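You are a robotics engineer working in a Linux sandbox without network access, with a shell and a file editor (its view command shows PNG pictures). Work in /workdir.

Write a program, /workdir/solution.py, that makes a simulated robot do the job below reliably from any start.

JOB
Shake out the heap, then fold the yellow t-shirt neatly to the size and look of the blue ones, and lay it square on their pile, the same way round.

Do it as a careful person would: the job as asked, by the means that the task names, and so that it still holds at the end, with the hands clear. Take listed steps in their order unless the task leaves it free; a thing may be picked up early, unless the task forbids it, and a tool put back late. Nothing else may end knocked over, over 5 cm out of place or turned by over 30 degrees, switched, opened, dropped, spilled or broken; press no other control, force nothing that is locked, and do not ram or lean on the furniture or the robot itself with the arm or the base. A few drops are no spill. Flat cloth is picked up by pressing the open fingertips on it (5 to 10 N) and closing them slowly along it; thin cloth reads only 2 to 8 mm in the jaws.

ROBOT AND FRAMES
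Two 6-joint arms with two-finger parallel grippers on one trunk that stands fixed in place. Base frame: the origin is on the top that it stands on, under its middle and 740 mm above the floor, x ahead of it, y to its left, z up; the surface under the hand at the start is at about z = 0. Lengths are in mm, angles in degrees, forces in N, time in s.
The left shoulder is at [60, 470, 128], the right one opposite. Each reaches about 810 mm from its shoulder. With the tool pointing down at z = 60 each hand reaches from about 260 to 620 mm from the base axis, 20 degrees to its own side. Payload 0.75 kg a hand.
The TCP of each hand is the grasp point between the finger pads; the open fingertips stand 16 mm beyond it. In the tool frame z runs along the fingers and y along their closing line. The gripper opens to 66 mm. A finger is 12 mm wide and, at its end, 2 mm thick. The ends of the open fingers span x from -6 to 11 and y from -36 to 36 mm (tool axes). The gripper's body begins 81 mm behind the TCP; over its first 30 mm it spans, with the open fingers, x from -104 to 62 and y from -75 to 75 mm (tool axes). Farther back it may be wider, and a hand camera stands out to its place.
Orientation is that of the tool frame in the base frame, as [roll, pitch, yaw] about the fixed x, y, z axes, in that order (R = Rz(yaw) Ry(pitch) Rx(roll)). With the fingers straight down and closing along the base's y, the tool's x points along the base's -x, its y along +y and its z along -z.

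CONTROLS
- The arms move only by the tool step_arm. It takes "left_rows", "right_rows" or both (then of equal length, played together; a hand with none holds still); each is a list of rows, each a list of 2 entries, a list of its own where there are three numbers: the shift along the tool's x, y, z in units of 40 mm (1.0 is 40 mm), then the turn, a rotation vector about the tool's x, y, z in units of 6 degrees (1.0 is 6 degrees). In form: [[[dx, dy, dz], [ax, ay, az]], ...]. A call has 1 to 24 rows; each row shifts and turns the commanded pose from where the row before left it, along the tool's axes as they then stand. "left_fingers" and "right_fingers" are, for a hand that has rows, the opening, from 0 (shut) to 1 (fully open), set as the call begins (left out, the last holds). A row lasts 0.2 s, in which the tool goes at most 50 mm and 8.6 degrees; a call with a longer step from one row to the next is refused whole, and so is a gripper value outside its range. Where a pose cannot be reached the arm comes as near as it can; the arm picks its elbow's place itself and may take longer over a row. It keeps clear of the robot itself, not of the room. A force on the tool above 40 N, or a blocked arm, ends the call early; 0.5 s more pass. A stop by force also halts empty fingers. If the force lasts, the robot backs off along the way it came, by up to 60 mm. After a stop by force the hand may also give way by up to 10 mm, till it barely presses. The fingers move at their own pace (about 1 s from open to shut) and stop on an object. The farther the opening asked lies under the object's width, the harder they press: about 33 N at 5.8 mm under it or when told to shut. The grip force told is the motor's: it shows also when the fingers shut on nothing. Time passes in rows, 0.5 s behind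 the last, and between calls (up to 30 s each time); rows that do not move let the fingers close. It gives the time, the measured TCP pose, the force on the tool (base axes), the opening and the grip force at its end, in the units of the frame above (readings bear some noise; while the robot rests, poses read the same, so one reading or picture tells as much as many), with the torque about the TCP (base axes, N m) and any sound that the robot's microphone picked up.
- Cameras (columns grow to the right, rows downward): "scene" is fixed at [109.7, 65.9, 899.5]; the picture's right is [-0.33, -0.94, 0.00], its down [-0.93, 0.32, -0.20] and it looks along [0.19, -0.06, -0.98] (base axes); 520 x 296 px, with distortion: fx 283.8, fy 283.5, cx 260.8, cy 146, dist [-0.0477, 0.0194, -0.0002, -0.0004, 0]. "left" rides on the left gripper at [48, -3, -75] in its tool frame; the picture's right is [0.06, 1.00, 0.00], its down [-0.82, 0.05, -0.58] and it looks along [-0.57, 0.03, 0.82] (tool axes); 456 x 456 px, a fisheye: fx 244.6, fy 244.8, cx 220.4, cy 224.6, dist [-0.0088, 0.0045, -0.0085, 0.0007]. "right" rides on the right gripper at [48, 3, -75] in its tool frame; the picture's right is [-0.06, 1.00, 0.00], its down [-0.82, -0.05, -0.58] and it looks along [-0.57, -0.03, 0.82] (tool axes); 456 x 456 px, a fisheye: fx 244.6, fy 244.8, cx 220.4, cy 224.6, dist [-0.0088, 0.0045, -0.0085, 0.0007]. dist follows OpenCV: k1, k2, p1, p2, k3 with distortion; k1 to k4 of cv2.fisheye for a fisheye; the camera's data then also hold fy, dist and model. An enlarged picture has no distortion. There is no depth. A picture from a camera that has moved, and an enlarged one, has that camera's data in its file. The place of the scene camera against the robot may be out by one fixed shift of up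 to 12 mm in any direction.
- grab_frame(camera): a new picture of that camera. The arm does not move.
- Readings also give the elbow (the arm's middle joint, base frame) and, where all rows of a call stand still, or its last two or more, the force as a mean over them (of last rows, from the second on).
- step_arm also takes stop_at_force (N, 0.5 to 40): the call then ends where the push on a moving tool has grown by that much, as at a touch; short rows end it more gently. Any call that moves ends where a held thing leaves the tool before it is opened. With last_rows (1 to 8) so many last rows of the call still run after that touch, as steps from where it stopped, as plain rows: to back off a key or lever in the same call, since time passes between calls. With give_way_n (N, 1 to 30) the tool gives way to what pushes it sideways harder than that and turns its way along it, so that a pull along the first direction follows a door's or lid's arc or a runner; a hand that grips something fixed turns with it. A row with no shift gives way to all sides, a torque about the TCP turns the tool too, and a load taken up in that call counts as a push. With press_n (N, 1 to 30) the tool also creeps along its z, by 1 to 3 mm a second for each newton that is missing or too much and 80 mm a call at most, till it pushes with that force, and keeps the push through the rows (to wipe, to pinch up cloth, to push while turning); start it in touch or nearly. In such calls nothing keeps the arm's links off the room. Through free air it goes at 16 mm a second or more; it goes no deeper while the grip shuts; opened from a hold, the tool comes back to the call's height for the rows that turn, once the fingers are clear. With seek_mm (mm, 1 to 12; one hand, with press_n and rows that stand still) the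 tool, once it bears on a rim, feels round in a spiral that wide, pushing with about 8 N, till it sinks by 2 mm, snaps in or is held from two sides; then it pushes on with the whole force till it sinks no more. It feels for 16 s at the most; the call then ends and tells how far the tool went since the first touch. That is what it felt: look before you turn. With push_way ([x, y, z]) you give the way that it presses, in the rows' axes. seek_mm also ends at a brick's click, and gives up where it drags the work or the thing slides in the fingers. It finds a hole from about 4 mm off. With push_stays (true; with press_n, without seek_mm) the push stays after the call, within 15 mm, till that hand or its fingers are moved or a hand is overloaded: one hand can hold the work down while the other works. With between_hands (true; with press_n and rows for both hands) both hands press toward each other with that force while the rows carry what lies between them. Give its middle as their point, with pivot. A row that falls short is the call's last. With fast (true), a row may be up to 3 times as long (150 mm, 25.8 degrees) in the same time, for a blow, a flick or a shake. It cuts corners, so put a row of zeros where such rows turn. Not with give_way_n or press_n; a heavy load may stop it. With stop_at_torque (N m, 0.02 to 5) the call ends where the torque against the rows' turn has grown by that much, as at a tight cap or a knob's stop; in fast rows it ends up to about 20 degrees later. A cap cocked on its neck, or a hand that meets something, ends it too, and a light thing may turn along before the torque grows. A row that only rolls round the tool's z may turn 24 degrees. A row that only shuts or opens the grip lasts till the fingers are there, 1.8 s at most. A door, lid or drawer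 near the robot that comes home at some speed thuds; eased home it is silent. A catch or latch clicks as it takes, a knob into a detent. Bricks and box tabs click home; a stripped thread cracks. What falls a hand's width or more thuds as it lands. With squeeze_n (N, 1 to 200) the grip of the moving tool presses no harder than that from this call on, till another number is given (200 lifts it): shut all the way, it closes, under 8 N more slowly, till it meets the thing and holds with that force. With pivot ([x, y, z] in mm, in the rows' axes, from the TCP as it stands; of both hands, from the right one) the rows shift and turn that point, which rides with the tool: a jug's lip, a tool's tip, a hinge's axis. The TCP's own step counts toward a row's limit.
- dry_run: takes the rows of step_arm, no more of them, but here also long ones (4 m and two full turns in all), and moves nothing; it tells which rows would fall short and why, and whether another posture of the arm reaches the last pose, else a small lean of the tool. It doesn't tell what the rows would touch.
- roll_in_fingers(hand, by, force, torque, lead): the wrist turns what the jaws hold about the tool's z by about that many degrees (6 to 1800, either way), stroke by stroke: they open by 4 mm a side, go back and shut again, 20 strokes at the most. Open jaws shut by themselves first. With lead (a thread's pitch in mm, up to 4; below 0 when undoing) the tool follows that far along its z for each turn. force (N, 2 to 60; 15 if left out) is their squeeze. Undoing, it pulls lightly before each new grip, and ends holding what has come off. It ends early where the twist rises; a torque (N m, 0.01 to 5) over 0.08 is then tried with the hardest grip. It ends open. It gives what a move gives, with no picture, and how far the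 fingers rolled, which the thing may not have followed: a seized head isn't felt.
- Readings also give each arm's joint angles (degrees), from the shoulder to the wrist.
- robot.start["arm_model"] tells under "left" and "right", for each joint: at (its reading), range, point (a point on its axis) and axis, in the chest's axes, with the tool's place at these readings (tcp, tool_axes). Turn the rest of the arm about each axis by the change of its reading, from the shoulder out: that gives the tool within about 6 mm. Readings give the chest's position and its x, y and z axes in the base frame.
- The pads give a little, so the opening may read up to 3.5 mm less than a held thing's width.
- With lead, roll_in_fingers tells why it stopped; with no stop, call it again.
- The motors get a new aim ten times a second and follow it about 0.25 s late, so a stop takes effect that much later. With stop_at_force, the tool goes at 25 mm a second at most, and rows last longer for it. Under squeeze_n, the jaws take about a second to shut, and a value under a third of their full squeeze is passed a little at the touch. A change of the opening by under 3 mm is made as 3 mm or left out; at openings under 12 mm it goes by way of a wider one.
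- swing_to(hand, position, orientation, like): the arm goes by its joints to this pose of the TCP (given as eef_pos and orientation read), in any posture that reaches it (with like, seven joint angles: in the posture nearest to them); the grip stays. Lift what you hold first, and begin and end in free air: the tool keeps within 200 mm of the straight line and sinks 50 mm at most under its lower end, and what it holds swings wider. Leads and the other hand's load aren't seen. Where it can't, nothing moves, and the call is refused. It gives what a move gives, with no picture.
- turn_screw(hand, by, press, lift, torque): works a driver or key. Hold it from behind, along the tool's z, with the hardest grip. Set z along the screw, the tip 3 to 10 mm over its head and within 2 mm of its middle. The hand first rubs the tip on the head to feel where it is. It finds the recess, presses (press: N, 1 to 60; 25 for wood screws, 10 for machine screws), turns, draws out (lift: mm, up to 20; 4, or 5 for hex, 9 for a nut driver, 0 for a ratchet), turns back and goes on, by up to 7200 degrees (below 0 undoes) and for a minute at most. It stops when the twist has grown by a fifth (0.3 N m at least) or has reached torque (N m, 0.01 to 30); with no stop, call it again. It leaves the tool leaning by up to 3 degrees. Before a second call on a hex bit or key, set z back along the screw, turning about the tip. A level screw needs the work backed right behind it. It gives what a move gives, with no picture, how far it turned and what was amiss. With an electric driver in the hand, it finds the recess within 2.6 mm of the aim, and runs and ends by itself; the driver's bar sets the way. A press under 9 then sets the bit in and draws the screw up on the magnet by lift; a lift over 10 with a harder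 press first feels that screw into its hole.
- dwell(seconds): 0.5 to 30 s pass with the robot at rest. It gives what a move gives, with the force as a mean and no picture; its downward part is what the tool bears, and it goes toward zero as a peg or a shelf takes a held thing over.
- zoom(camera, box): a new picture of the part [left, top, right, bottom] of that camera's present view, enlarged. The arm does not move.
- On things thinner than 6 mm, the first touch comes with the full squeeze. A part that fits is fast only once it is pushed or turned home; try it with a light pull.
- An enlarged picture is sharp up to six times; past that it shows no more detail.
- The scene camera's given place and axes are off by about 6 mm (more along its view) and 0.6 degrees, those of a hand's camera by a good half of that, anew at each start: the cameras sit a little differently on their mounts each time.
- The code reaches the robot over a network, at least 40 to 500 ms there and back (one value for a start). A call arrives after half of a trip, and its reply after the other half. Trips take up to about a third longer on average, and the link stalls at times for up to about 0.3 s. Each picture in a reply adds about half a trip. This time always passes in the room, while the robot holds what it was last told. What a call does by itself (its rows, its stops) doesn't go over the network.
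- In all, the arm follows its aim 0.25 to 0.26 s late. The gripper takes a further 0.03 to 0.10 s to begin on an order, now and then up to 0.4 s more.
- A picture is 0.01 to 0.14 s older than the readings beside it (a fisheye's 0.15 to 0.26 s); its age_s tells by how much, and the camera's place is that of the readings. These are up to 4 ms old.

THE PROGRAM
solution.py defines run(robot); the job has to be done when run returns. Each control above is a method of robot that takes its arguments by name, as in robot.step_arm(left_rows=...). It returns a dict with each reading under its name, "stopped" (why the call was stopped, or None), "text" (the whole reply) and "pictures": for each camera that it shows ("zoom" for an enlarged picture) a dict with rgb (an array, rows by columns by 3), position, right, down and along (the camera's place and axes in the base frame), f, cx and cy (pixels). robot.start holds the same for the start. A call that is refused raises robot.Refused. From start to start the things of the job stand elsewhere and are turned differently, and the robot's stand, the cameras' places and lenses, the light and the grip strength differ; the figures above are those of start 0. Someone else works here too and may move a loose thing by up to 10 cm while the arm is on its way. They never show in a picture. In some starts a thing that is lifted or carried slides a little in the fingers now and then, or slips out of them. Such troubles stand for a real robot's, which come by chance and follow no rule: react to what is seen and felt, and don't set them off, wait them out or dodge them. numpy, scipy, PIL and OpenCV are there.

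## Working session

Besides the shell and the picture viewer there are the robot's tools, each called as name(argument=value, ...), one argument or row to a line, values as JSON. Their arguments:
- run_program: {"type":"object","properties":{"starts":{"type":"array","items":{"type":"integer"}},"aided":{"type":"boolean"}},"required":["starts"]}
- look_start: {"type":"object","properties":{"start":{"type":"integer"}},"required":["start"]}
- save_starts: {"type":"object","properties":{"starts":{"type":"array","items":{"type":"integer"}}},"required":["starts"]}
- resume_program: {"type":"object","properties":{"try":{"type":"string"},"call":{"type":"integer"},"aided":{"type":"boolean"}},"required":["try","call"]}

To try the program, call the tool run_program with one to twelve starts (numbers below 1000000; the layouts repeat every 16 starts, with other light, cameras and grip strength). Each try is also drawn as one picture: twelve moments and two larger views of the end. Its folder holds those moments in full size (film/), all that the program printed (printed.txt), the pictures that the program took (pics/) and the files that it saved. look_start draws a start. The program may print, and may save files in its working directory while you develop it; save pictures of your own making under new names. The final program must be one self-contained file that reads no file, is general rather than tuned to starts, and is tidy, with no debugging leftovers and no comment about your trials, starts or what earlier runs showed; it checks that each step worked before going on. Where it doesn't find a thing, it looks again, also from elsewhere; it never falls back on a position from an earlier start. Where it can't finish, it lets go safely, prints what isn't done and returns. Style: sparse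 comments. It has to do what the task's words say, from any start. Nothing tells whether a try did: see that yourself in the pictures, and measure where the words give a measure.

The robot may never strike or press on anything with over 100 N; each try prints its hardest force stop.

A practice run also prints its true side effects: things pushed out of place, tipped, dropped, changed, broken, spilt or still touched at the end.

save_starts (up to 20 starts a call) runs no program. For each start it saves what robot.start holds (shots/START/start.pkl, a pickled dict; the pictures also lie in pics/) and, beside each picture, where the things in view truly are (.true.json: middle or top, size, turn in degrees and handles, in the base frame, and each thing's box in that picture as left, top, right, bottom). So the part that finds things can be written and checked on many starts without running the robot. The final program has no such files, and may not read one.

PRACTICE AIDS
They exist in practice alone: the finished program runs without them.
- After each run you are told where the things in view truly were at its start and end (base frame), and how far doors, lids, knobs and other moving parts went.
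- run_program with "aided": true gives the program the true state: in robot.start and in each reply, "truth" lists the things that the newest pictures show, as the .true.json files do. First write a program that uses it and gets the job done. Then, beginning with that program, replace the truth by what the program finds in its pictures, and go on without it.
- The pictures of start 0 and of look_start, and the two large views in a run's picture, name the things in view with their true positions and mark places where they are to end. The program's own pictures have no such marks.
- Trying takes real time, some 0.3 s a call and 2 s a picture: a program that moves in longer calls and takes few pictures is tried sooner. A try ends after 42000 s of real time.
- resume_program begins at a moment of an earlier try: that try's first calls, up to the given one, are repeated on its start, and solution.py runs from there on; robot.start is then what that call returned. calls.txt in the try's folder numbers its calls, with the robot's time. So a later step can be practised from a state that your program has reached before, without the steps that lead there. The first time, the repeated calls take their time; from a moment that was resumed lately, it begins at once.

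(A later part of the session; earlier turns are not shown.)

```bash
cd /workdir && ls -la src dev && wc -l src/*.py && cat dev/build.sh && cat src/a_head.py src/b_arms.py src/c_view.py
```

```text
dev:
total 172
drwxr-xr-x  2 agent agent 4096 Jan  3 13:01 .
drwxr-xr-x 11 agent agent 4096 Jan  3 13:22 ..
-rwxr-xr-x  1 agent agent  106 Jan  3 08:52 build.sh
-rw-r--r--  1 agent agent 1059 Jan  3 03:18 cam.py
-rw-r--r--  1 agent agent 2290 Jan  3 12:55 devlog.py
-rw-r--r--  1 agent agent 1039 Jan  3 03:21 e1.py
-rw-r--r--  1 agent agent  975 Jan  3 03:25 e2.py
-rw-r--r--  1 agent agent 1695 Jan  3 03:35 e3.py
-rw-r--r--  1 agent agent 1270 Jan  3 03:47 e4.py
-rw-r--r--  1 agent agent 1290 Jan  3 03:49 e5.py
-rw-r--r--  1 agent agent 1001 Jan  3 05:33 e6.py
-rw-r--r--  1 agent agent 2654 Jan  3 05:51 e7.py
-rw-r--r--  1 agent agent 8560 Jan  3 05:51 lib0.py
-rw-r--r--  1 agent agent 3189 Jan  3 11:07 mock.py
-rw-r--r--  1 agent agent 1710 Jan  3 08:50 off.py
-rw-r--r--  1 agent agent 1144 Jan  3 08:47 rv.py
-rw-r--r--  1 agent agent 1057 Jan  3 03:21 sheet.py
-rw-r--r--  1 agent agent 1051 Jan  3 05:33 show.py
-rw-r--r--  1 agent agent 2647 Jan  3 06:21 t1.py
-rw-r--r--  1 agent agent 1360 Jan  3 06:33 vs.py
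-rw-r--r--  1 agent agent 4909 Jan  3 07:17 x1.py
-rw-r--r--  1 agent agent 4663 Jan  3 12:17 x10.py
-rw-r--r--  1 agent agent 5101 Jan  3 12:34 x11.py
-rw-r--r--  1 agent agent  793 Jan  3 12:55 x12.py
-rw-r--r--  1 agent agent  618 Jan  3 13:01 x13.py
-rw-r--r--  1 agent agent 1649 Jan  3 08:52 x2.py
-rw-r--r--  1 agent agent  755 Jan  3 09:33 x3.py
-rw-r--r--  1 agent agent 3766 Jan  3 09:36 x4.py
-rw-r--r--  1 agent agent 3188 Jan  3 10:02 x5.py
-rw-r--r--  1 agent agent 2523 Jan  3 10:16 x6.py
-rw-r--r--  1 agent agent 4125 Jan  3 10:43 x7.py
-rw-r--r--  1 agent agent 5707 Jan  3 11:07 x8.py
-rw-r--r--  1 agent agent 6457 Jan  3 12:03 x9.py
-rw-r--r--  1 agent agent 1787 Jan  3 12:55 xc.py
-rw-r--r--  1 agent agent  878 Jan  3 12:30 zoomv.py

src:
total 84
drwxr-xr-x  2 agent agent 4096 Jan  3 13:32 .
drwxr-xr-x 11 agent agent 4096 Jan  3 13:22 ..
-rw-r--r--  1 agent agent 1003 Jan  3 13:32 a_head.py
-rw-r--r--  1 agent agent 8533 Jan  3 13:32 b_arms.py
-rw-r--r--  1 agent agent 4433 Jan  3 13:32 c_view.py
-rw-r--r--  1 agent agent 5381 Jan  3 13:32 d_shirt.py
-rw-r--r--  1 agent agent 2614 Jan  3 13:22 d_tpile.py
-rw-r--r--  1 agent agent 9897 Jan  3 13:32 e_hands.py
-rw-r--r--  1 agent agent 8255 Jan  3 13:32 e_open.py
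-rw-r--r--  1 agent agent 4152 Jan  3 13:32 f_fold.py
-rw-r--r--  1 agent agent 6392 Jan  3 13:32 g_stack.py
   41 src/a_head.py
  163 src/b_arms.py
  104 src/c_view.py
  116 src/d_shirt.py
   56 src/d_tpile.py
  199 src/e_hands.py
  156 src/e_open.py
   74 src/f_fold.py
  127 src/g_stack.py
 1036 total
#!/bin/bash
cd /workdir; cat src/a_head.py dev/devlog.py src/[b-y]_*.py dev/xc.py dev/$1.py > solution.py
"""Shake out a heaped yellow t-shirt, fold it like the blue ones and lay it on their pile.

Lengths are in mm and angles in degrees, in the base frame. Places of a hand are those of its fingertips.
"""
import cv2
import numpy as np
from scipy import ndimage, optimize, stats
from scipy.spatial.transform import Rotation

HANDS = ("left", "right")
SIDES = {"left": 1, "right": -1}


class Setback(Exception):
    """A step did not work; the hands let go and the robot looks again."""


class Miss(Setback):
    """A grip did not come about, and the shirt lies undisturbed."""


def unit(v):
    v = np.asarray(v, float)
    return v / (np.linalg.norm(v) + 1e-9)


def heading(v):
    return np.degrees(np.arctan2(v[1], v[0]))


def along(angle):
    return np.array([np.cos(np.radians(angle)), np.sin(np.radians(angle))])


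def wrap(angle, period=360.0):
    return (angle + period / 2) % period - period / 2


def distance(a, b):
    return float(np.linalg.norm(np.asarray(a)[:2] - np.asarray(b)[:2]))


# ---------------------------------------------------------------- arms

SHOULDER = {"left": np.array([60.0, 470.0, 128.0]), "right": np.array([60.0, -470.0, 128.0])}
UPPER_ARM, FOREARM, WRIST_TO_TIP, TCP_TO_TIP = 306.0, 300.0, 216.0, 16.0
LONGEST_SPAN = 588.0
ROW_TURN, ROLL_RANGE = 8.2, 167.0
UPRIGHT = dict.fromkeys(HANDS, (0.0, 0.0))
PARK = {"left": (270.0, 500.0, 170.0), "right": (270.0, -500.0, 210.0)}


def bearing(hand, tips):
    d = np.asarray(tips, float)[..., :2] - SHOULDER[hand][:2]
    return np.degrees(np.arctan2(d[..., 1], d[..., 0]))


def free_yaw(hand, place, angle):
    """The angle as a yaw within the wrist's range at that place."""
    return float(bearing(hand, place) + wrap(angle - bearing(hand, place)))


def tool_axis(leans):
    """The fingers' direction for a lean: a level vector that points where the tips point, its length in degrees."""
    angle = np.linalg.norm(leans, axis=-1, keepdims=True) + 1e-9
    return np.concatenate([leans / angle * np.sin(np.radians(angle)), -np.cos(np.radians(angle))], axis=-1)


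def posture(hand, tips, axis):
    """Shoulder-to-wrist length, the upper arm's rise and the forearm's direction for these fingertips."""
    wrist = tips - SHOULDER[hand] - WRIST_TO_TIP * axis
    out, span = np.linalg.norm(wrist[..., :2], axis=-1), np.linalg.norm(wrist, axis=-1)
    cosine = (UPPER_ARM ** 2 + span ** 2 - FOREARM ** 2) / (2 * UPPER_ARM * span)
    rise = np.arctan2(wrist[..., 2], out) + np.arccos(np.clip(cosine, -1, 1))
    elbow = UPPER_ARM * np.concatenate([wrist[..., :2] * (np.cos(rise) / out)[..., None], np.sin(rise)[..., None]], -1)
    return span, np.degrees(rise), (wrist - elbow) / FOREARM


def reaching_leans(hand, tips, wanted=(0.0, 0.0)):
    """The wanted leans, with as much outward lean added as each place needs; NaN where none reaches it."""
    tips = np.atleast_2d(tips)
    leans = np.reshape(wanted, (-1, 1, 2)) + np.arange(131.0)[:, None] * along(bearing(hand, tips)).T[:, None]
    axis = tool_axis(leans)
    span, rise, forearm = posture(hand, tips[:, None], axis)
    ok = (span < LONGEST_SPAN) & (rise > 13) & (np.sum(forearm * axis, axis=-1) > -0.45)
    return np.where(ok.any(1)[:, None], leans[np.arange(len(tips)), ok.argmax(1)], np.nan)


def tool_poses(hand, tips, leans, yaws, twists):
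    """TCP places and tool rotations for rows of fingertip places, leans, yaws and small extra turns."""
    out, toward, axis = bearing(hand, tips), np.degrees(np.arctan2(leans[:, 1], leans[:, 0])), tool_axis(leans)

    def turned(yaw):
        return Rotation.from_euler("ZYZ", np.c_[toward, 180 - np.linalg.norm(leans, axis=1), toward - yaw], degrees=True)

    hinge, closing = np.cross(posture(hand, tips, axis)[2], axis), turned(out).apply([0, 1, 0])
    roll = np.degrees(np.arctan2(np.sum(np.cross(hinge, closing) * axis, axis=1), np.sum(hinge * closing, axis=1)))
    middle = out + np.clip(wrap(roll, 180), -60, 60)
    turns = Rotation.from_rotvec(twists) * turned(np.clip(yaws, middle - ROLL_RANGE, middle + ROLL_RANGE))
    return tips - turns.apply([0, 0, TCP_TO_TIP]), turns


class Arms:
    """Moves the fingertips along ways given in the scene camera's frame."""

    def __init__(self, robot):
        self.robot = robot
        self.readings = dict(robot.start)
        self.offset = {h: np.zeros(3) for h in HANDS}
        self.command = {h: self.pose(h) for h in HANDS}
        self.yaw = {h: heading(-self.pose(h)[1].apply([1, 0, 0])) for h in HANDS}
        self.lean = {h: np.zeros(2) for h in HANDS}

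    def pose(self, hand):
        return (np.array(self.readings[hand + "_eef_pos"], float),
                Rotation.from_euler("xyz", self.readings[hand + "_orientation"], degrees=True))

    def tip(self, hand, commanded=False):
        tcp, turn = self.command[hand] if commanded else self.pose(hand)
        return tcp + turn.apply([0, 0, TCP_TO_TIP]) - self.offset[hand]

    def width(self, hand):
        return self.readings[hand + "_grip_width"]

    def play(self, poses, fingers=None, **options):
        count = len(next(iter(poses.values())))
        for first in range(0, count, 24):
            call = dict(options)
            for hand, path in poses.items():
                call[hand + "_rows"] = [self._row(hand, *pose) for pose in path[first:first + 24]]
                if fingers is not None:
                    call[hand + "_fingers"] = fingers
            try:
                reply = self.robot.step_arm(**call)
            except self.robot.Refused as refusal:
                reply = {"stopped": f"refused: {refusal}"}
            self.readings.update(reply)
            trouble = reply["stopped"] or next((k for k in reply if "out of reach" in k), None)
            for hand in poses:
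                if trouble or "press_n" in options or np.linalg.norm(self.tip(hand) - self.tip(hand, True)) > 40:
                    self.command[hand] = self.pose(hand)
            if trouble:
                raise Setback(trouble)

    def _row(self, hand, tcp, turn):
        last_tcp, last_turn = self.command[hand]
        self.command[hand] = (tcp, turn)
        return [(last_turn.inv().apply(tcp - last_tcp) / 40).tolist(),
                ((last_turn.inv() * turn).as_rotvec(degrees=True) / 6).tolist()]

    def stay(self, hands, rows=1, fingers=None, **options):
        self.play({h: [self.command[h]] * rows for h in hands}, fingers, **options)

    def move(self, ways, yaws=None, fingers=None, pace=48.0, rest=0, leans=None, **options):
        """Take each hand through its list of places, in step, turning it to its yaw on the way."""
        ways = {h: np.vstack([self.tip(h, True), way]) + self.offset[h] for h, way in ways.items()}
        legs = np.max([np.linalg.norm(np.diff(way, axis=0), axis=1) for way in ways.values()], axis=0)
        knots = np.r_[0, np.cumsum(legs + 0.01)]
        share = np.linspace(0, 1, int(knots[-1] / 6) + 20)
        tracks, effort = {}, 1e-6
        for hand, way in ways.items():
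            tips = np.stack([np.interp(share * knots[-1], knots, column) for column in way.T], axis=1)
            out = tips[:, :2] - SHOULDER[hand][:2]
            nearest = np.interp(tips[:, 2:], (0, 120, 260), (202, 175, 130))
            tips[:, :2] += out * np.maximum(nearest / np.linalg.norm(out, axis=1, keepdims=True) - 1, 0)
            tips[0] = way[0]
            wanted = np.asarray((leans or self.lean)[hand], float)
            lean = reaching_leans(hand, tips, self.lean[hand] + np.outer(share, wanted - self.lean[hand]))
            beyond = np.isnan(lean[:, 0])
            if beyond[len(beyond) // 4:].any():
                raise Setback(f"the {hand} hand cannot reach {way[-1].round()}")
            lean[beyond] = lean[~beyond][0]
            yaw = self.yaw[hand] + share * ((yaws or self.yaw)[hand] - self.yaw[hand])
            first = tool_poses(hand, tips[:1], lean[:1], yaw[:1], np.zeros((1, 3)))[1][0]
            twists = np.outer(1 - share, (self.command[hand][1] * first.inv()).as_rotvec())
            tracks[hand] = np.c_[tips, lean, yaw, twists]
            tcps, turns = tool_poses(hand, tips, lean, yaw, twists)
            effort = np.maximum(effort, np.linalg.norm(np.diff(tcps, axis=0), axis=1) / pace)
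            effort = np.maximum(effort, np.degrees((turns[:-1].inv() * turns[1:]).magnitude()) / ROW_TURN)
        effort = np.r_[0, np.cumsum(effort)]
        marks = np.r_[np.linspace(0, effort[-1], int(effort[-1]) + 2)[1:], [effort[-1]] * rest]
        poses = {}
        for hand, track in tracks.items():
            rows = np.stack([np.interp(marks, effort, column) for column in track.T], axis=1)
            tcps, turns = tool_poses(hand, rows[:, :3], rows[:, 3:5], rows[:, 5], rows[:, 6:])
            poses[hand] = [(tcps[i], turns[i]) for i in range(len(marks))]
            self.yaw[hand] = rows[-1, 5]
            self.lean[hand] = np.asarray((leans or self.lean)[hand], float)
        self.play(poses, fingers, **options)

    def shake(self, hands, stroke):
        swings = (0.8, 1.0, 0.2, 0.0, 0.8, 1.0, 0.2, 0.0, 0.0)
        self.play({h: [(self.command[h][0] + k * np.asarray(stroke), self.command[h][1]) for k in swings]
                   for h in hands}, fast=True)

    def park(self, hands=HANDS):
        ways = {}
        for hand in hands:
            x, y, z = self.tip(hand)
            if distance((x, y), PARK[hand]) > 30:
                ways[hand] = [(x, y, max(z, 110)), PARK[hand]]
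        if ways:
            self.move(ways, {"left": -30.0, "right": 30.0}, leans=UPRIGHT)


# ---------------------------------------------------------------- pictures

CELL = 2.0
WORK_AREA = (-20, 580, -320, 500)


def around(place, half):
    return place[0] - half, place[0] + half, place[1] - half, place[1] + half


def project(picture, points):
    """Pixels of base-frame points, and whether each lies in the picture."""
    d = np.asarray(points, float) - np.asarray(picture["position"])
    x, y, z = (d @ np.asarray(picture[axis]) for axis in ("right", "down", "along"))
    k = picture.get("dist")
    if picture.get("model") == "fisheye":
        r = np.hypot(x, y) + 1e-9
        angle = np.arctan2(r, z)
        scale = angle * np.polyval([*k[::-1], 1], angle ** 2) / r
        u, v, seen = x * scale, y * scale, angle < 0.98
    else:
        u, v = x / np.maximum(z, 1), y / np.maximum(z, 1)
        r2 = u * u + v * v
        seen = r2 < 2.5
        if k is not None and len(k):
            scale = 1 + k[0] * r2 + k[1] * r2 ** 2 + k[4] * r2 ** 3
            u, v = (u * scale + 2 * k[2] * u * v + k[3] * (r2 + 2 * u * u),
                    v * scale + k[2] * (r2 + 2 * v * v) + 2 * k[3] * u * v)
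    u, v = u * picture["f"] + picture["cx"], v * picture.get("fy", picture["f"]) + picture["cy"]
    rows, columns = picture["rgb"].shape[:2]
    return u, v, seen & (u > 1) & (v > 1) & (u < columns - 2) & (v < rows - 2)


def largest_part(mask):
    labels, count = ndimage.label(mask)
    if not count:
        return mask
    return ndimage.binary_fill_holes(labels == np.bincount(labels[mask]).argmax())


def paint(polygons, shape, origin, cell):
    image = np.zeros(shape, "u1")
    for polygon in polygons:
        cv2.fillPoly(image, [((polygon - origin) / cell * 16)[:, ::-1].round().astype("i4")], 1, shift=4)
    return image > 0


def overlap(a, b):
    return np.count_nonzero(a & b) / max(np.count_nonzero(a | b), 1)


def climb(score, values, steps, rounds):
    """The best score near the given values, and the values that give it."""
    simplex = np.asarray(values, float) + np.vstack([np.zeros(len(steps)), np.diag(steps)])
    found = optimize.minimize(lambda v: -score(v), simplex[0], method="Nelder-Mead",
                              options={"initial_simplex": simplex, "maxfev": rounds})
    return -found.fun, found.x


class TopView:
    """A picture laid onto a level plane; cell (i, j) lies at origin + CELL * (i, j)."""

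    def __init__(self, picture, area=WORK_AREA, height=4.0):
        self.origin = np.array([area[0], area[2]], float)
        self.camera, self.height = np.asarray(picture["position"], float), height
        x, y = np.meshgrid(np.arange(area[0], area[1], CELL), np.arange(area[2], area[3], CELL), indexing="ij")
        self.places = np.stack([x, y], axis=-1)
        self.points = np.dstack([x, y, np.full_like(x, height)])
        u, v, self.seen = project(picture, self.points)
        self.rgb = cv2.remap(picture["rgb"], u.astype("f4"), v.astype("f4"), cv2.INTER_LINEAR)
        self.rgb[~self.seen] = 0

    def colour(self, hues, saturation):
        hue, sat, value = cv2.split(cv2.cvtColor(cv2.GaussianBlur(self.rgb, (3, 3), 0), cv2.COLOR_RGB2HSV))
        return (hue >= hues[0]) & (hue <= hues[1]) & (sat > saturation) & (value > 35) & self.seen

    def yellow(self):
        return largest_part(self.colour((13, 32), 112) | self.red())

    def red(self):
        return self.colour((0, 8), 110) | self.colour((172, 180), 110)

    def blue(self):
        return largest_part(self.colour((98, 118), 75))

    def shown_at(self, places, height):
        """Where places at another height show in this view."""
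        return self.camera[:2] + (places - self.camera[:2]) * (self.camera[2] - self.height) / (self.camera[2] - height)

    def at(self, image, places, outside=0.0):
        cells = (np.asarray(places, float) - self.origin) / CELL
        return ndimage.map_coordinates(image.astype("f4"), np.moveaxis(cells, -1, 0), order=1, cval=outside)


def view_past_fingers(picture, tcp, turn, area, height):
    """The top view from a hand's camera, without what the fingers hide."""
    view = TopView(picture, area, height)
    camera = turn.inv().apply(np.asarray(picture["position"]) - tcp)
    rays = (view.points - tcp) @ turn.as_matrix() - camera
    x, y, _ = np.moveaxis(camera + rays * (TCP_TO_TIP - camera[2]) / np.maximum(rays[..., 2:], 1), -1, 0)
    view.seen &= x > 15 - 0.3 * np.maximum(np.abs(y) - 30, 0)
    return view
```

```bash
cd /workdir && cat src/d_*.py
```

```text
# ---------------------------------------------------------------- the shirt's shape

# Half of the flat shirt's outline as (across, down from the collar's tips).
HALF = np.array([(0, 16), (30, 11), (52, 0), (74, 18), (132, 45), (190, 80), (242, 120), (201, 188), (160, 180),
                 (157, 437)], float)
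OUTLINE = np.vstack([HALF[1:], HALF[::-1] * (-1, 1)])
SLEEVE_TIP, HEM_CORNER, PRINT = HALF[6], HALF[9], np.array([0.0, 110.0])


def clip_polygon(polygon, heights):
    """The part of a polygon whose corners' heights are below zero."""
    after, next_heights = np.roll(polygon, -1, axis=0), np.roll(heights, -1)
    cuts = polygon + (after - polygon) * (heights / (heights - next_heights + 1e-9))[:, None]
    keep = np.stack([heights <= 0, heights * next_heights < 0], axis=1)
    return np.stack([polygon, cuts], axis=1)[keep]


class Lie:
    """How the shirt lies: the place and heading of its middle, and one straight fold or none."""

    MIDDLE = np.array([0.0, 220.0])

    def __init__(self, x, y, angle, fold_angle, fold_distance):
        self.values = np.array([x, y, angle, fold_angle, fold_distance])
        self.middle = self.values[:2]
        self.across, self.down = along(angle - 90), along(angle)
        self.normal = along(fold_angle)
        self.far = 1 if self.across[0] > 0 else -1
        self.fit = 0.0

    def beyond_fold(self, points):
        return (np.asarray(points, float) - self.MIDDLE) @ self.normal - self.values[4]

    def place(self, points):
        """Where points of the flat shirt lie on the table."""
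        points = np.asarray(points, float)
        folded = points - self.MIDDLE - 2 * np.maximum(self.beyond_fold(points), 0)[..., None] * self.normal
        return self.middle + folded @ np.array([self.across, self.down])

    def locate(self, places):
        """Where places on the table lie on the shirt's unfolded part."""
        return (np.asarray(places, float) - self.middle) @ np.array([self.across, self.down]).T + self.MIDDLE

    def is_clear(self, point):
        """Whether no distant part of the shirt lies over or under this point."""
        beyond = self.beyond_fold(point)
        twin = point - 2 * beyond * self.normal
        return abs(beyond) < 40 or cv2.pointPolygonTest(OUTLINE.astype("f4"), twin.tolist(), True) < -8

    def parts(self):
        heights = self.beyond_fold(OUTLINE)
        return [self.place(p) for p in (clip_polygon(OUTLINE, heights), clip_polygon(OUTLINE, -heights)) if len(p) > 2]


def fit_lie(view, cloth):
    """The lie whose outline covers the seen cloth best; its fit is the shared area over the joint one."""
    centre = view.places[cloth].mean(0)

    def refine(values, step, rounds):
        real, seen = cloth[::step, ::step], view.seen[::step, ::step]
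        return climb(lambda v: overlap(paint(Lie(*v).parts(), real.shape, view.origin, CELL * step) & seen, real),
                     values, np.array([14, 14, 5, 6, 12]) * step / 3, rounds)

    folds = [(a, d) for a in range(0, 360, 12) for d in (0, 25, 50, 80, 110, 140)] + [(0, 400)]
    angles = np.arange(0, 360, 8)
    turns = np.array([(along(a - 90), along(a)) for a in angles])
    known = ndimage.uniform_filter(np.where(view.seen, cloth, 0.5), 5)
    guesses = []
    for fold in folds:
        points = np.argwhere(paint(Lie(0, 0, 90, *fold).parts(), (56, 56), -420, 15)) * 15.0 - 420
        middle = points.mean(0)
        shared = view.at(known, centre + (points - middle) @ turns).sum(1) * 15 ** 2
        best = shared.argmax()
        joint = len(points) * 15 ** 2 + cloth.sum() * CELL ** 2 - shared[best]
        guesses.append((shared[best] / joint, [*centre - middle @ turns[best], angles[best], *fold]))

    ranked = sorted(guesses, key=lambda g: -g[0])[:14]
    ranked = sorted((refine(v, 3, 110) for _, v in ranked), key=lambda g: -g[0])[:3]
    fit, values = max((refine(v, 1, 160) for _, v in ranked), key=lambda g: g[0])
    lie = Lie(*values)
    lie.fit = fit
    return lie


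class Band:
    """The partly folded shirt, measured from its outline; its way leads from the collar to the other end."""

    def __init__(self, points, way):
        self.points, self.way = points, way
        for _ in range(2):
            self.way = unit(self.middle(self.length() - 45) - self.middle(70))

    def length(self):
        return np.ptp(self.points @ self.way)

    def sides(self, depth, span=20):
        """Both side edges at a depth from the collar's tips."""
        down, across = self.points @ self.way, along(heading(self.way) + 90)
        near = np.abs(down - down.min() - depth) < span
        if not near.any():
            raise Setback("the shirt is not folded into a band")
        return self.way * (down.min() + depth) + np.outer(np.percentile(self.points[near] @ across, (1, 99)), across)

    def middle(self, depth):
        return self.sides(depth).mean(0)

    def width(self, depth):
        return distance(*self.sides(depth)) + 4

    def bulge(self):
        """How far anything sticks out beyond the straight run of either side."""
        depths = np.arange(55, self.length() - 25, 8)
        edges = np.array([self.sides(d, 5) for d in depths]) @ along(heading(self.way) + 90) * (-1, 1)
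        rests = [edge - stats.theilslopes(edge, depths)[0] * depths for edge in edges.T]
        return max(rest.max() - np.median(rest) for rest in rests)


# ---------------------------------------------------------------- the pile's shape

PILE_LENGTH, PILE_WIDTH, PILE_HEIGHT = 229.0, 189.0, 42.0
PILE_AREA = (60, 560, -640, 80)
# Half of a folded blue shirt's outline as (ahead of its middle, to the side); the collar is at the back.
PILE_HALF = np.array([(-98, 0), (-102, 28), (-114, 48), (-100, 64), (-94, 82), (-70, 89), (95, 86), (108, 72),
                      (111, 0)], float)
PILE_OUTLINE = np.vstack([PILE_HALF, PILE_HALF[::-1] * (1, -1)])
# The ways in which the pile can be pushed, against its heading, and how far from its middle the fingers then touch it.
PUSH_REACH = {0: 104.0, 90: 93.0, 180: 111.0, 270: 93.0}


class Pile:
    """Where the pile lies; it heads from its collar to its fold."""

    def __init__(self, x, y, angle):
        self.middle, self.angle = np.array([x, y]), angle
        self.ahead, self.side = along(angle), along(angle + 90)
        self.fit = self.share_seen = 0.0

    def place(self, points):
        return self.middle + np.asarray(points, float) @ np.array([self.ahead, self.side])

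    def locate(self, places):
        return (np.asarray(places, float) - self.middle) @ np.array([self.ahead, self.side]).T

    def silhouette(self, view, top):
        layers = [view.shown_at(self.place(PILE_OUTLINE), height) for height in (6, top / 2, top - 8)]
        return paint(layers, view.seen.shape, view.origin, CELL)

    def pushed(self, way, length, turn):
        return Pile(*self.middle + length * along(self.angle + way + turn / 2), self.angle + turn)

    def best_push(self, fault):
        """The way, length and turn of the push along an arc that leaves the least fault."""
        pushes = [(way, length, length * bend) for way in PUSH_REACH for length in range(12, 330, 6)
                  for bend in np.linspace(-0.22, 0.22, 17)]
        return min(pushes, key=lambda push: fault(self.pushed(*push)) + push[1] / 2000)


def fit_pile(view, mask, top):
    """The pile whose silhouette covers the mask best; its fit is 0 where too little of it shows."""
    if mask.sum() * CELL ** 2 < 6000:
        return Pile(0, 0, 0)
    x, y = view.places[mask].mean(0)

    def score(values):
        return overlap(Pile(*values).silhouette(view, top) & view.seen, mask)

    rough = [climb(score, (x, y, angle), (20, 20, 12), 60) for angle in range(0, 360, 45)]
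    fit, values = climb(score, max(rough, key=lambda r: r[0] + 0.03 * along(r[1][2])[0])[1], (4, 4, 3), 120)
    pile = Pile(*values[:2], wrap(values[2]))
    pile.fit, pile.share_seen = fit, view.seen[pile.silhouette(view, top)].mean()
    return pile
```

```bash
cd /workdir && cat src/e_*.py
```

```text
# ---------------------------------------------------------------- handling cloth

OPENING = 0.6
PRESS, LIGHT_PRESS = 6.0, 3.0
HOVER = 34.0
MAST_CLEARANCE = 165.0


def can_reach(hand, place):
    return 205 < distance(place, SHOULDER[hand]) < 700 and np.linalg.norm(place) > 115 and 60 < place[0] < 490


def grip_yaw(hand, place, wanted):
    """The yaw nearest to the wanted one at which both fingertips lie level and the hand clears the mast."""
    out = float(bearing(hand, place))
    if not np.linalg.norm(reaching_leans(hand, [*place, 8.0])) < 4:
        return out
    if np.linalg.norm(place) < MAST_CLEARANCE:
        wanted = heading(place) + wrap(wanted - heading(place), 180)
        return out + np.clip(wrap(wanted - out), -150, 150)
    return out + wrap(wanted - out, 180)


def register(seen_by_hand, scene, cloth, place):
    """The shift that lays the hand's view of the cloth on the scene camera's, and how well they then agree."""
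    span = 24
    weight = np.exp(-np.sum((seen_by_hand.places - place) ** 2, axis=-1) / (2 * 60.0 ** 2)) * seen_by_hand.seen
    patch = (np.where(seen_by_hand.yellow(), 1, -1) * weight).astype("f4")
    cells = np.moveaxis(np.indices(np.add(patch.shape, 2 * span)), 0, -1) - span
    known = scene.at(np.where(cloth, 1, -1) * scene.seen, seen_by_hand.origin + CELL * cells)
    score = cv2.matchTemplate(known, patch, cv2.TM_CCORR)
    shifts = CELL * (np.moveaxis(np.indices(score.shape), 0, -1) - span)
    best = np.unravel_index((score - 0.4 * np.sum(shifts ** 2, axis=-1)).argmax(), score.shape)
    possible = cv2.matchTemplate(np.abs(known), np.abs(patch), cv2.TM_CCORR)[best]
    return shifts[best], score[best] / (possible + 1)


def has_moved(before, after):
    """Whether a mask now covers much that lay well outside it."""
    return np.count_nonzero(after & (ndimage.distance_transform_edt(~before) * CELL > 10)) * CELL ** 2 > 1200


class Handler:
    """Looks at the shirt, pinches it and lets it go."""

    def __init__(self, robot):
        self.robot = robot
        self.arms = Arms(robot)
        self.scene = self.cloth = None
        self.whole = robot.grab_frame(camera="scene")["pictures"]["scene"]
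        for hand in HANDS:
            self.arms.offset[hand][2] = 3.0

    def scene_view(self, area=WORK_AREA, height=4.0):
        """The top view from an enlarged scene picture of the area."""
        u, v, _ = project(self.whole, [(x, y, height) for x in area[:2] for y in area[2:]])
        rows, columns = self.whole["rgb"].shape[:2]
        box = np.clip([u.min(), v.min(), u.max(), v.max()], 0, [columns, rows] * 2).astype(int).tolist()
        return TopView(self.robot.zoom(camera="scene", box=box)["pictures"]["zoom"], area, height)

    def hand_view(self, hand, area, height):
        picture = dict(self.robot.grab_frame(camera=hand)["pictures"][hand])
        picture["position"] = np.asarray(picture["position"]) - self.arms.offset[hand]
        tcp, turn = self.arms.pose(hand)
        return view_past_fingers(picture, tcp - self.arms.offset[hand], turn, area, height)

    def wide_view(self, hand, place, area, height):
        """The scene camera's top view, completed by what a hand sees from high above a place."""
        self.arms.move({hand: [(*place, 300)]}, {hand: 0.0}, leans=UPRIGHT, rest=2)
        extra = self.hand_view(hand, area, height)
        self.arms.park([hand])
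        view = self.scene_view(area, height)
        view.rgb[~view.seen] = extra.rgb[~view.seen]
        view.seen |= extra.seen
        return view

    def look(self, height=4.0):
        """Find the yellow shirt; gives the places that it covers."""
        self.scene = self.scene_view(height=height)
        for place in ((250, 250), (420, 300)):
            if self.scene.yellow().sum() * CELL ** 2 < 9000 and self.arms.width("left") > 12:
                self.scene = self.wide_view("left", place, WORK_AREA, height)
        self.cloth = self.scene.yellow()
        if self.cloth.sum() * CELL ** 2 < 6000:
            raise Setback("the yellow shirt is not in sight")
        return self.scene.places[self.cloth]

    def complete(self, outlines):
        """Take the shirt to lie within these outlines wherever the scene camera cannot see."""
        self.cloth |= paint(outlines, self.cloth.shape, self.scene.origin, CELL) & ~self.scene.seen
        self.scene.seen[:] = True
        return self.scene.places[self.cloth]

    def inside(self, place, depth=17.0):
        """The place that lies so deep in the cloth from its outline nearest to the given place."""
        points = self.scene.places[self.cloth]
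        edge = points[np.linalg.norm(points - place, axis=1).argmin()]
        return edge + depth * unit(points[np.linalg.norm(points - edge, axis=1) < 45].mean(0) - edge)

    def edge_along(self, start, way):
        """Where a line from a place in the cloth first leaves it."""
        steps = np.arange(300.0)
        return start + way * steps[np.argmin(self.scene.at(self.cloth, start + np.outer(steps, way)) > 0.5)]

    def sight(self, hand, place, height):
        """Correct the hand's offset by what its camera sees around the place."""
        view = self.hand_view(hand, around(place, 130), height)
        shift, agreement = register(view, self.scene, self.cloth, place)
        log("sight", hand, place.round(), shift, round(agreement, 3), self.arms.offset[hand].round(1), view=view)
        if agreement < 0.9 or np.linalg.norm(shift) > 14:
            if has_moved(self.cloth, self.scene_view(height=self.scene.height).yellow()):
                raise Miss("the shirt has been moved")
        if agreement > 0.85:
            self.arms.offset[hand][:2] -= shift

    def pinch(self, grips, opening=OPENING, floor=0.0, height=0.0, travel=100.0, leans=None, shifts=None):
        """Pinch cloth of some height on a firm floor; grips gives each hand's place and wanted yaw."""
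        arms, ways, yaws = self.arms, {}, {}
        for hand, (place, wanted) in grips.items():
            yaws[hand] = wanted if leans else grip_yaw(hand, place, wanted)
            behind = place + 20 * along(yaws[hand])
            x, y, z = arms.tip(hand)
            ways[hand] = [(x, y, max(z, floor + travel - 30)), (*behind, floor + travel),
                          (*behind, floor + height + HOVER)]
        arms.move(ways, yaws, opening, rest=1, leans=leans or UPRIGHT)
        for hand, (place, _) in grips.items():
            self.sight(hand, place, floor + height + 4)
        aims = {h: grips[h][0] + (arms.tip(h, True) - arms.tip(h))[:2] for h in grips}
        arms.move({h: [(*aim, floor + height + 24), (*aim, floor + height / 4 + 9)] for h, aim in aims.items()}, pace=25)
        self.press(list(grips), LIGHT_PRESS if leans else PRESS)
        if not floor + height:
            for hand in grips:
                arms.offset[hand][2] += np.clip(arms.tip(hand)[2], -8, 8) / 2
        self.close(shifts or dict.fromkeys(grips, (0.0, 0.0)), LIGHT_PRESS if shifts else PRESS)
        self.check_hold(grips, Miss)

    def clamp(self, edges, inward, yaws, leans, bite, floor, height):
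        """Close on all layers at an edge, the outer finger sweeping in beneath them."""
        opening = bite + 14
        grips = {h: (place + inward * (bite - opening / 2), yaws[h]) for h, place in edges.items()}
        self.pinch(grips, opening / 66, floor, height, leans=leans, shifts=dict.fromkeys(edges, inward * opening / 2))

    def press(self, hands, push):
        arms = self.arms
        for rows in (4, 3, 3, 4):
            before = {h: arms.tip(h)[2] for h in hands}
            arms.stay(hands, rows, press_n=push)
            if all(arms.readings[h + "_force"][2] > push + 2 or before[h] - arms.tip(h)[2] < 2 for h in hands):
                return

    def close(self, shifts, push):
        arms = self.arms
        try:
            arms.play({h: [(arms.command[h][0] + np.r_[np.multiply(shift, part), 0], arms.command[h][1])
                           for part in (0.3, 0.6, 0.85, 1, 1)] for h, shift in shifts.items()}, 0.0, press_n=push)
        except Setback:
            arms.stay(list(shifts), 4, 0.0)

    def holds(self, hand):
        return 1.0 < self.arms.width(hand) < 14

    def check_hold(self, hands, trouble=Setback):
        for hand in hands:
            if not self.holds(hand):
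                raise trouble(f"the {hand} hand holds no cloth")

    def release(self, sweeps, opening):
        """Let go and brush the held edge flat."""
        self.check_hold(sweeps)
        self.arms.stay(sweeps, 2, opening)
        tips = {h: self.arms.tip(h, True) + (*sweep, 2) for h, sweep in sweeps.items()}
        self.arms.move({h: [tip, tip + (*np.multiply(sweeps[h], 0.3), 45)] for h, tip in tips.items()}, pace=30)

    def let_go(self, hands=HANDS):
        """Set down on the table whatever the hands hold, open them and draw them back."""
        arms = self.arms
        for _ in range(4):
            try:
                tips = {h: arms.tip(h) for h in hands if self.holds(h)}
                if any(tip[2] > 90 or tip[0] > 490 for tip in tips.values()):
                    arms.park([h for h in hands if h not in tips])
                    shift = (290, 60) - np.mean(list(tips.values()), axis=0)[:2]
                    arms.move({h: [(*tip[:2] + shift, z) for z in (max(tip[2], 200), 70)] for h, tip in tips.items()})
                arms.stay(hands, 2, OPENING)
                return arms.park(hands)
            except Setback as trouble:
                print("While letting go:", trouble)

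    def persist(self, step, hands=HANDS):
        """Carry out a step, anew where its grip misses."""
        for _ in range(3):
            try:
                return step()
            except Miss as miss:
                print("Gripping again:", miss)
                self.let_go(hands)
        raise Setback("the grip missed three times")


# ---------------------------------------------------------------- opening the shirt out

# Points of the shirt's outline, each with the way that the outline faces there.
SHOULDER_SEAM = ((138, 49), (0.5, -0.87))
MID_SLEEVE = ((190, 80), (0.55, -0.83))
HEM_TIP = (HEM_CORNER, (0.71, 0.71))
# The lines by which the shirt is held: along its side, and along a side's fold.
SIDE_LINE = np.array([(130, 64), (145, 425)], float)
FOLD_LINE = np.array([(97, 45), (70, 423)], float)


class Opener(Handler):
    """Shakes the heap out and lays the shirt face down, collar to the left, its near side folded in."""

    hem_line = -135.0

    def open_out(self):
        lays_in_a_row = 0
        for _ in range(12):
            lie = self.lie()
            flat = lie.fit > 0.935 and self.far_side_is_flat(lie)
            face_up = self.shows_print(lie)
            log("lie", lie.values.round(), round(lie.fit, 3), flat, face_up, view=self.scene, marks=lie.parts()); self.robot.tell()
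            if flat and not face_up and np.abs(lie.beyond_fold(FOLD_LINE * (-lie.far, 1))).max() < 17:
                return lie
            grips = self.side_grips(lie) if lie.fit > 0.78 and lays_in_a_row < 4 else None
            try:
                if flat and face_up:
                    self.lay_by_fold(lie)
                elif grips:
                    self.lay_by(grips, SIDE_LINE, 262, shake=lie.fit < 0.935)
                else:
                    self.shake_out(lie)
                lays_in_a_row = lays_in_a_row + 1 if grips else 0
            except Setback as trouble:
                print("Looking again:", trouble); log("SETBACK", trouble)
                self.let_go()
        raise Setback("the shirt does not lie open")

    def lie(self):
        self.look()
        lie = fit_lie(self.scene, self.cloth)
        if lie.fit > 0.85:
            self.complete(lie.parts())
        return lie

    def shows_print(self, lie):
        near = np.linalg.norm(self.scene.places - lie.place(PRINT), axis=-1) < 65
        return np.count_nonzero(self.scene.red() & self.cloth & near) * CELL ** 2 > 60

    @staticmethod
    def far_side_is_flat(lie):
        points = np.array([(-40, 10), (-40, 437), SLEEVE_TIP, HEM_CORNER]) * (lie.far, 1)
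        return lie.down[1] < -0.9 and lie.beyond_fold(points).max() < 8

    def find(self, lie, feature, sign):
        """Where to pinch a feature on one side of the shirt, or None where it does not lie free."""
        point, outward = np.multiply(feature, (sign, 1))
        place = lie.place(point)
        outward = unit(lie.place(point + outward) - place)
        steps = self.scene.places[self.cloth] - place
        steps = steps[np.linalg.norm(steps, axis=1) < 70]
        if not len(steps) or not lie.is_clear(point):
            return None
        step = steps[(steps @ outward - (steps @ along(heading(outward) + 90)) ** 2 / 70).argmax()]
        return self.inside(place + step) if np.linalg.norm(step) < 58 else None

    def side_grips(self, lie):
        """A shoulder for the left hand and the hem's corner below it for the right, or None."""
        for sign in sorted((1, -1), key=lambda s: -lie.place(SIDE_LINE * (s, 1))[:, 0].sum()):
            grips = {"left": self.find(lie, SHOULDER_SEAM, sign), "right": self.find(lie, HEM_TIP, sign)}
            if all(place is not None and can_reach(h, place) for h, place in grips.items()):
                arm_lines = [np.linspace(SHOULDER[h][:2], grips[h], 20) for h in HANDS]
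                if np.linalg.norm(arm_lines[0][:, None] - arm_lines[1], axis=-1).min() > 200:
                    return grips
        return None

    def protrusion(self):
        """The tip of what sticks out farthest from the bulk of the cloth, within the left hand's reach."""
        bulk = ndimage.distance_transform_edt(self.cloth) * CELL
        out = ndimage.distance_transform_edt(bulk < min(45, 0.8 * bulk.max()))[self.cloth]
        for tip in self.scene.places[self.cloth][np.argsort(-out)][::10]:
            if can_reach("left", tip):
                return self.inside(tip)
        raise Setback("the shirt lies out of reach")

    def shake_out(self, lie):
        """Hang the shirt from a sleeve, then from there and its farthest corner, and lay it down."""
        sleeves = [self.find(lie, MID_SLEEVE, sign) for sign in (1, -1)] if lie.fit > 0.78 else []
        sleeves = [place for place in sleeves if place is not None and can_reach("left", place)]
        self.trail(max(sleeves, key=lambda place: place[0]) if sleeves else self.protrusion())
        span = self.persist(self.take_far_end, ["right"])
        if span:
            slant = np.clip((span - 400) * 1.4, 0, 130)
            self.spread({"left": (110 + slant, np.sqrt(span ** 2 - slant ** 2) - 120), "right": (110, -120)},
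                        {"left": -60.0, "right": 70.0}, shake=True)
        else:
            self.let_go()

    def trail(self, place, floor=0.0):
        """Hang the shirt from one place, shake it and draw it out straight; the left hand keeps hold."""
        arms = self.arms
        centre = self.scene.places[self.cloth].mean(0)
        self.pinch({"left": (place, heading(place - centre))}, floor=floor, travel=140)
        arms.move({"left": [(*place, floor + 130), (230, -60, 420), (190, -115, 540)]}, {"left": -78.0})
        arms.shake(["left"], (130, 40, -25))
        arms.move({"left": [(260, 70, 380), (330, 260, 170), (390, 390, 70), (425, 470, 35)]}, {"left": -20.0})
        self.check_hold(["left"])

    def take_far_end(self):
        """Pinch the trailed shirt's free end; gives the span between the hands, or 0 where it is still bunched."""
        points, held = self.look(), self.arms.tip("left")[:2]
        end = self.inside(points[np.linalg.norm(points - held, axis=1).argmax()])
        log("rope", end.round(), round(distance(held, end)), view=self.scene, marks=[end]); self.robot.tell()
        if distance(held, end) < 370 or not can_reach("right", end):
            return 0
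        self.pinch({"right": (end, heading(held - end))})
        return min(distance(held, end), 505)

    def lay_by_fold(self, lie):
        """Turn the shirt face down by its far fold line, so that the side beyond it falls onto the back."""
        top, hem = lie.place(FOLD_LINE * (lie.far, 1))
        self.lay_by({"left": self.edge_along(top + 25 * lie.down, -lie.down) + 17 * lie.down,
                     "right": self.edge_along(hem - 25 * lie.down, lie.down) - 14 * lie.down}, FOLD_LINE, 246, False)

    def lay_by(self, grips, line, middle, shake):
        """Hold the shirt by a line from shoulder to hem and lay it out with its middle at that distance ahead."""
        way = heading(grips["right"] - grips["left"])
        log("lay", grips, round(distance(*grips.values())), view=self.scene, marks=list(grips.values()))
        self.pinch({h: (place, way) for h, place in grips.items()})
        span = np.clip(distance(*grips.values()) - distance(*line), 0, 12) + line[1, 1] - line[0, 1] - 4
        ends = {"left": np.array([middle - line[0, 0], self.hem_line + span]),
                "right": np.array([middle - line[1, 0], self.hem_line])}
        turn = wrap(heading(ends["right"] - ends["left"]) - way)
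        self.spread(ends, {h: self.arms.yaw[h] + turn for h in HANDS}, shake)

    def spread(self, ends, yaws, shake):
        """Hang the shirt between the hands, beyond the table's edge, and draw it back over the edge to the ends."""
        arms = self.arms
        rise, near = (ends["right"][0] - ends["left"][0]) / 2, (ends["right"][0] + ends["left"][0]) / 2

        def way(*stations):
            return {h: [(x + (ends[h][0] - near) * (1 - up), ends[h][1], z + sign * rise * up)
                        for x, z, up in stations] for h, sign in SIDES.items()}

        lift = way((440, 300, 0.7), (490, 430, 1))
        arms.move({h: [arms.tip(h) + (0, 0, 70)] + lift[h] for h in HANDS}, yaws)
        if shake:
            arms.shake(HANDS, (-120, 0, -20))
        self.check_hold(HANDS)
        arms.move(way((600, 380, 1), (610, 270, 1), (540, 170, 0.7), (near + 190, 75, 0.2), (near + 60, 25, 0),
                      (near, 11, 0)))
        self.release(dict.fromkeys(HANDS, (-22, 0)), 0.35)
        arms.park()
```

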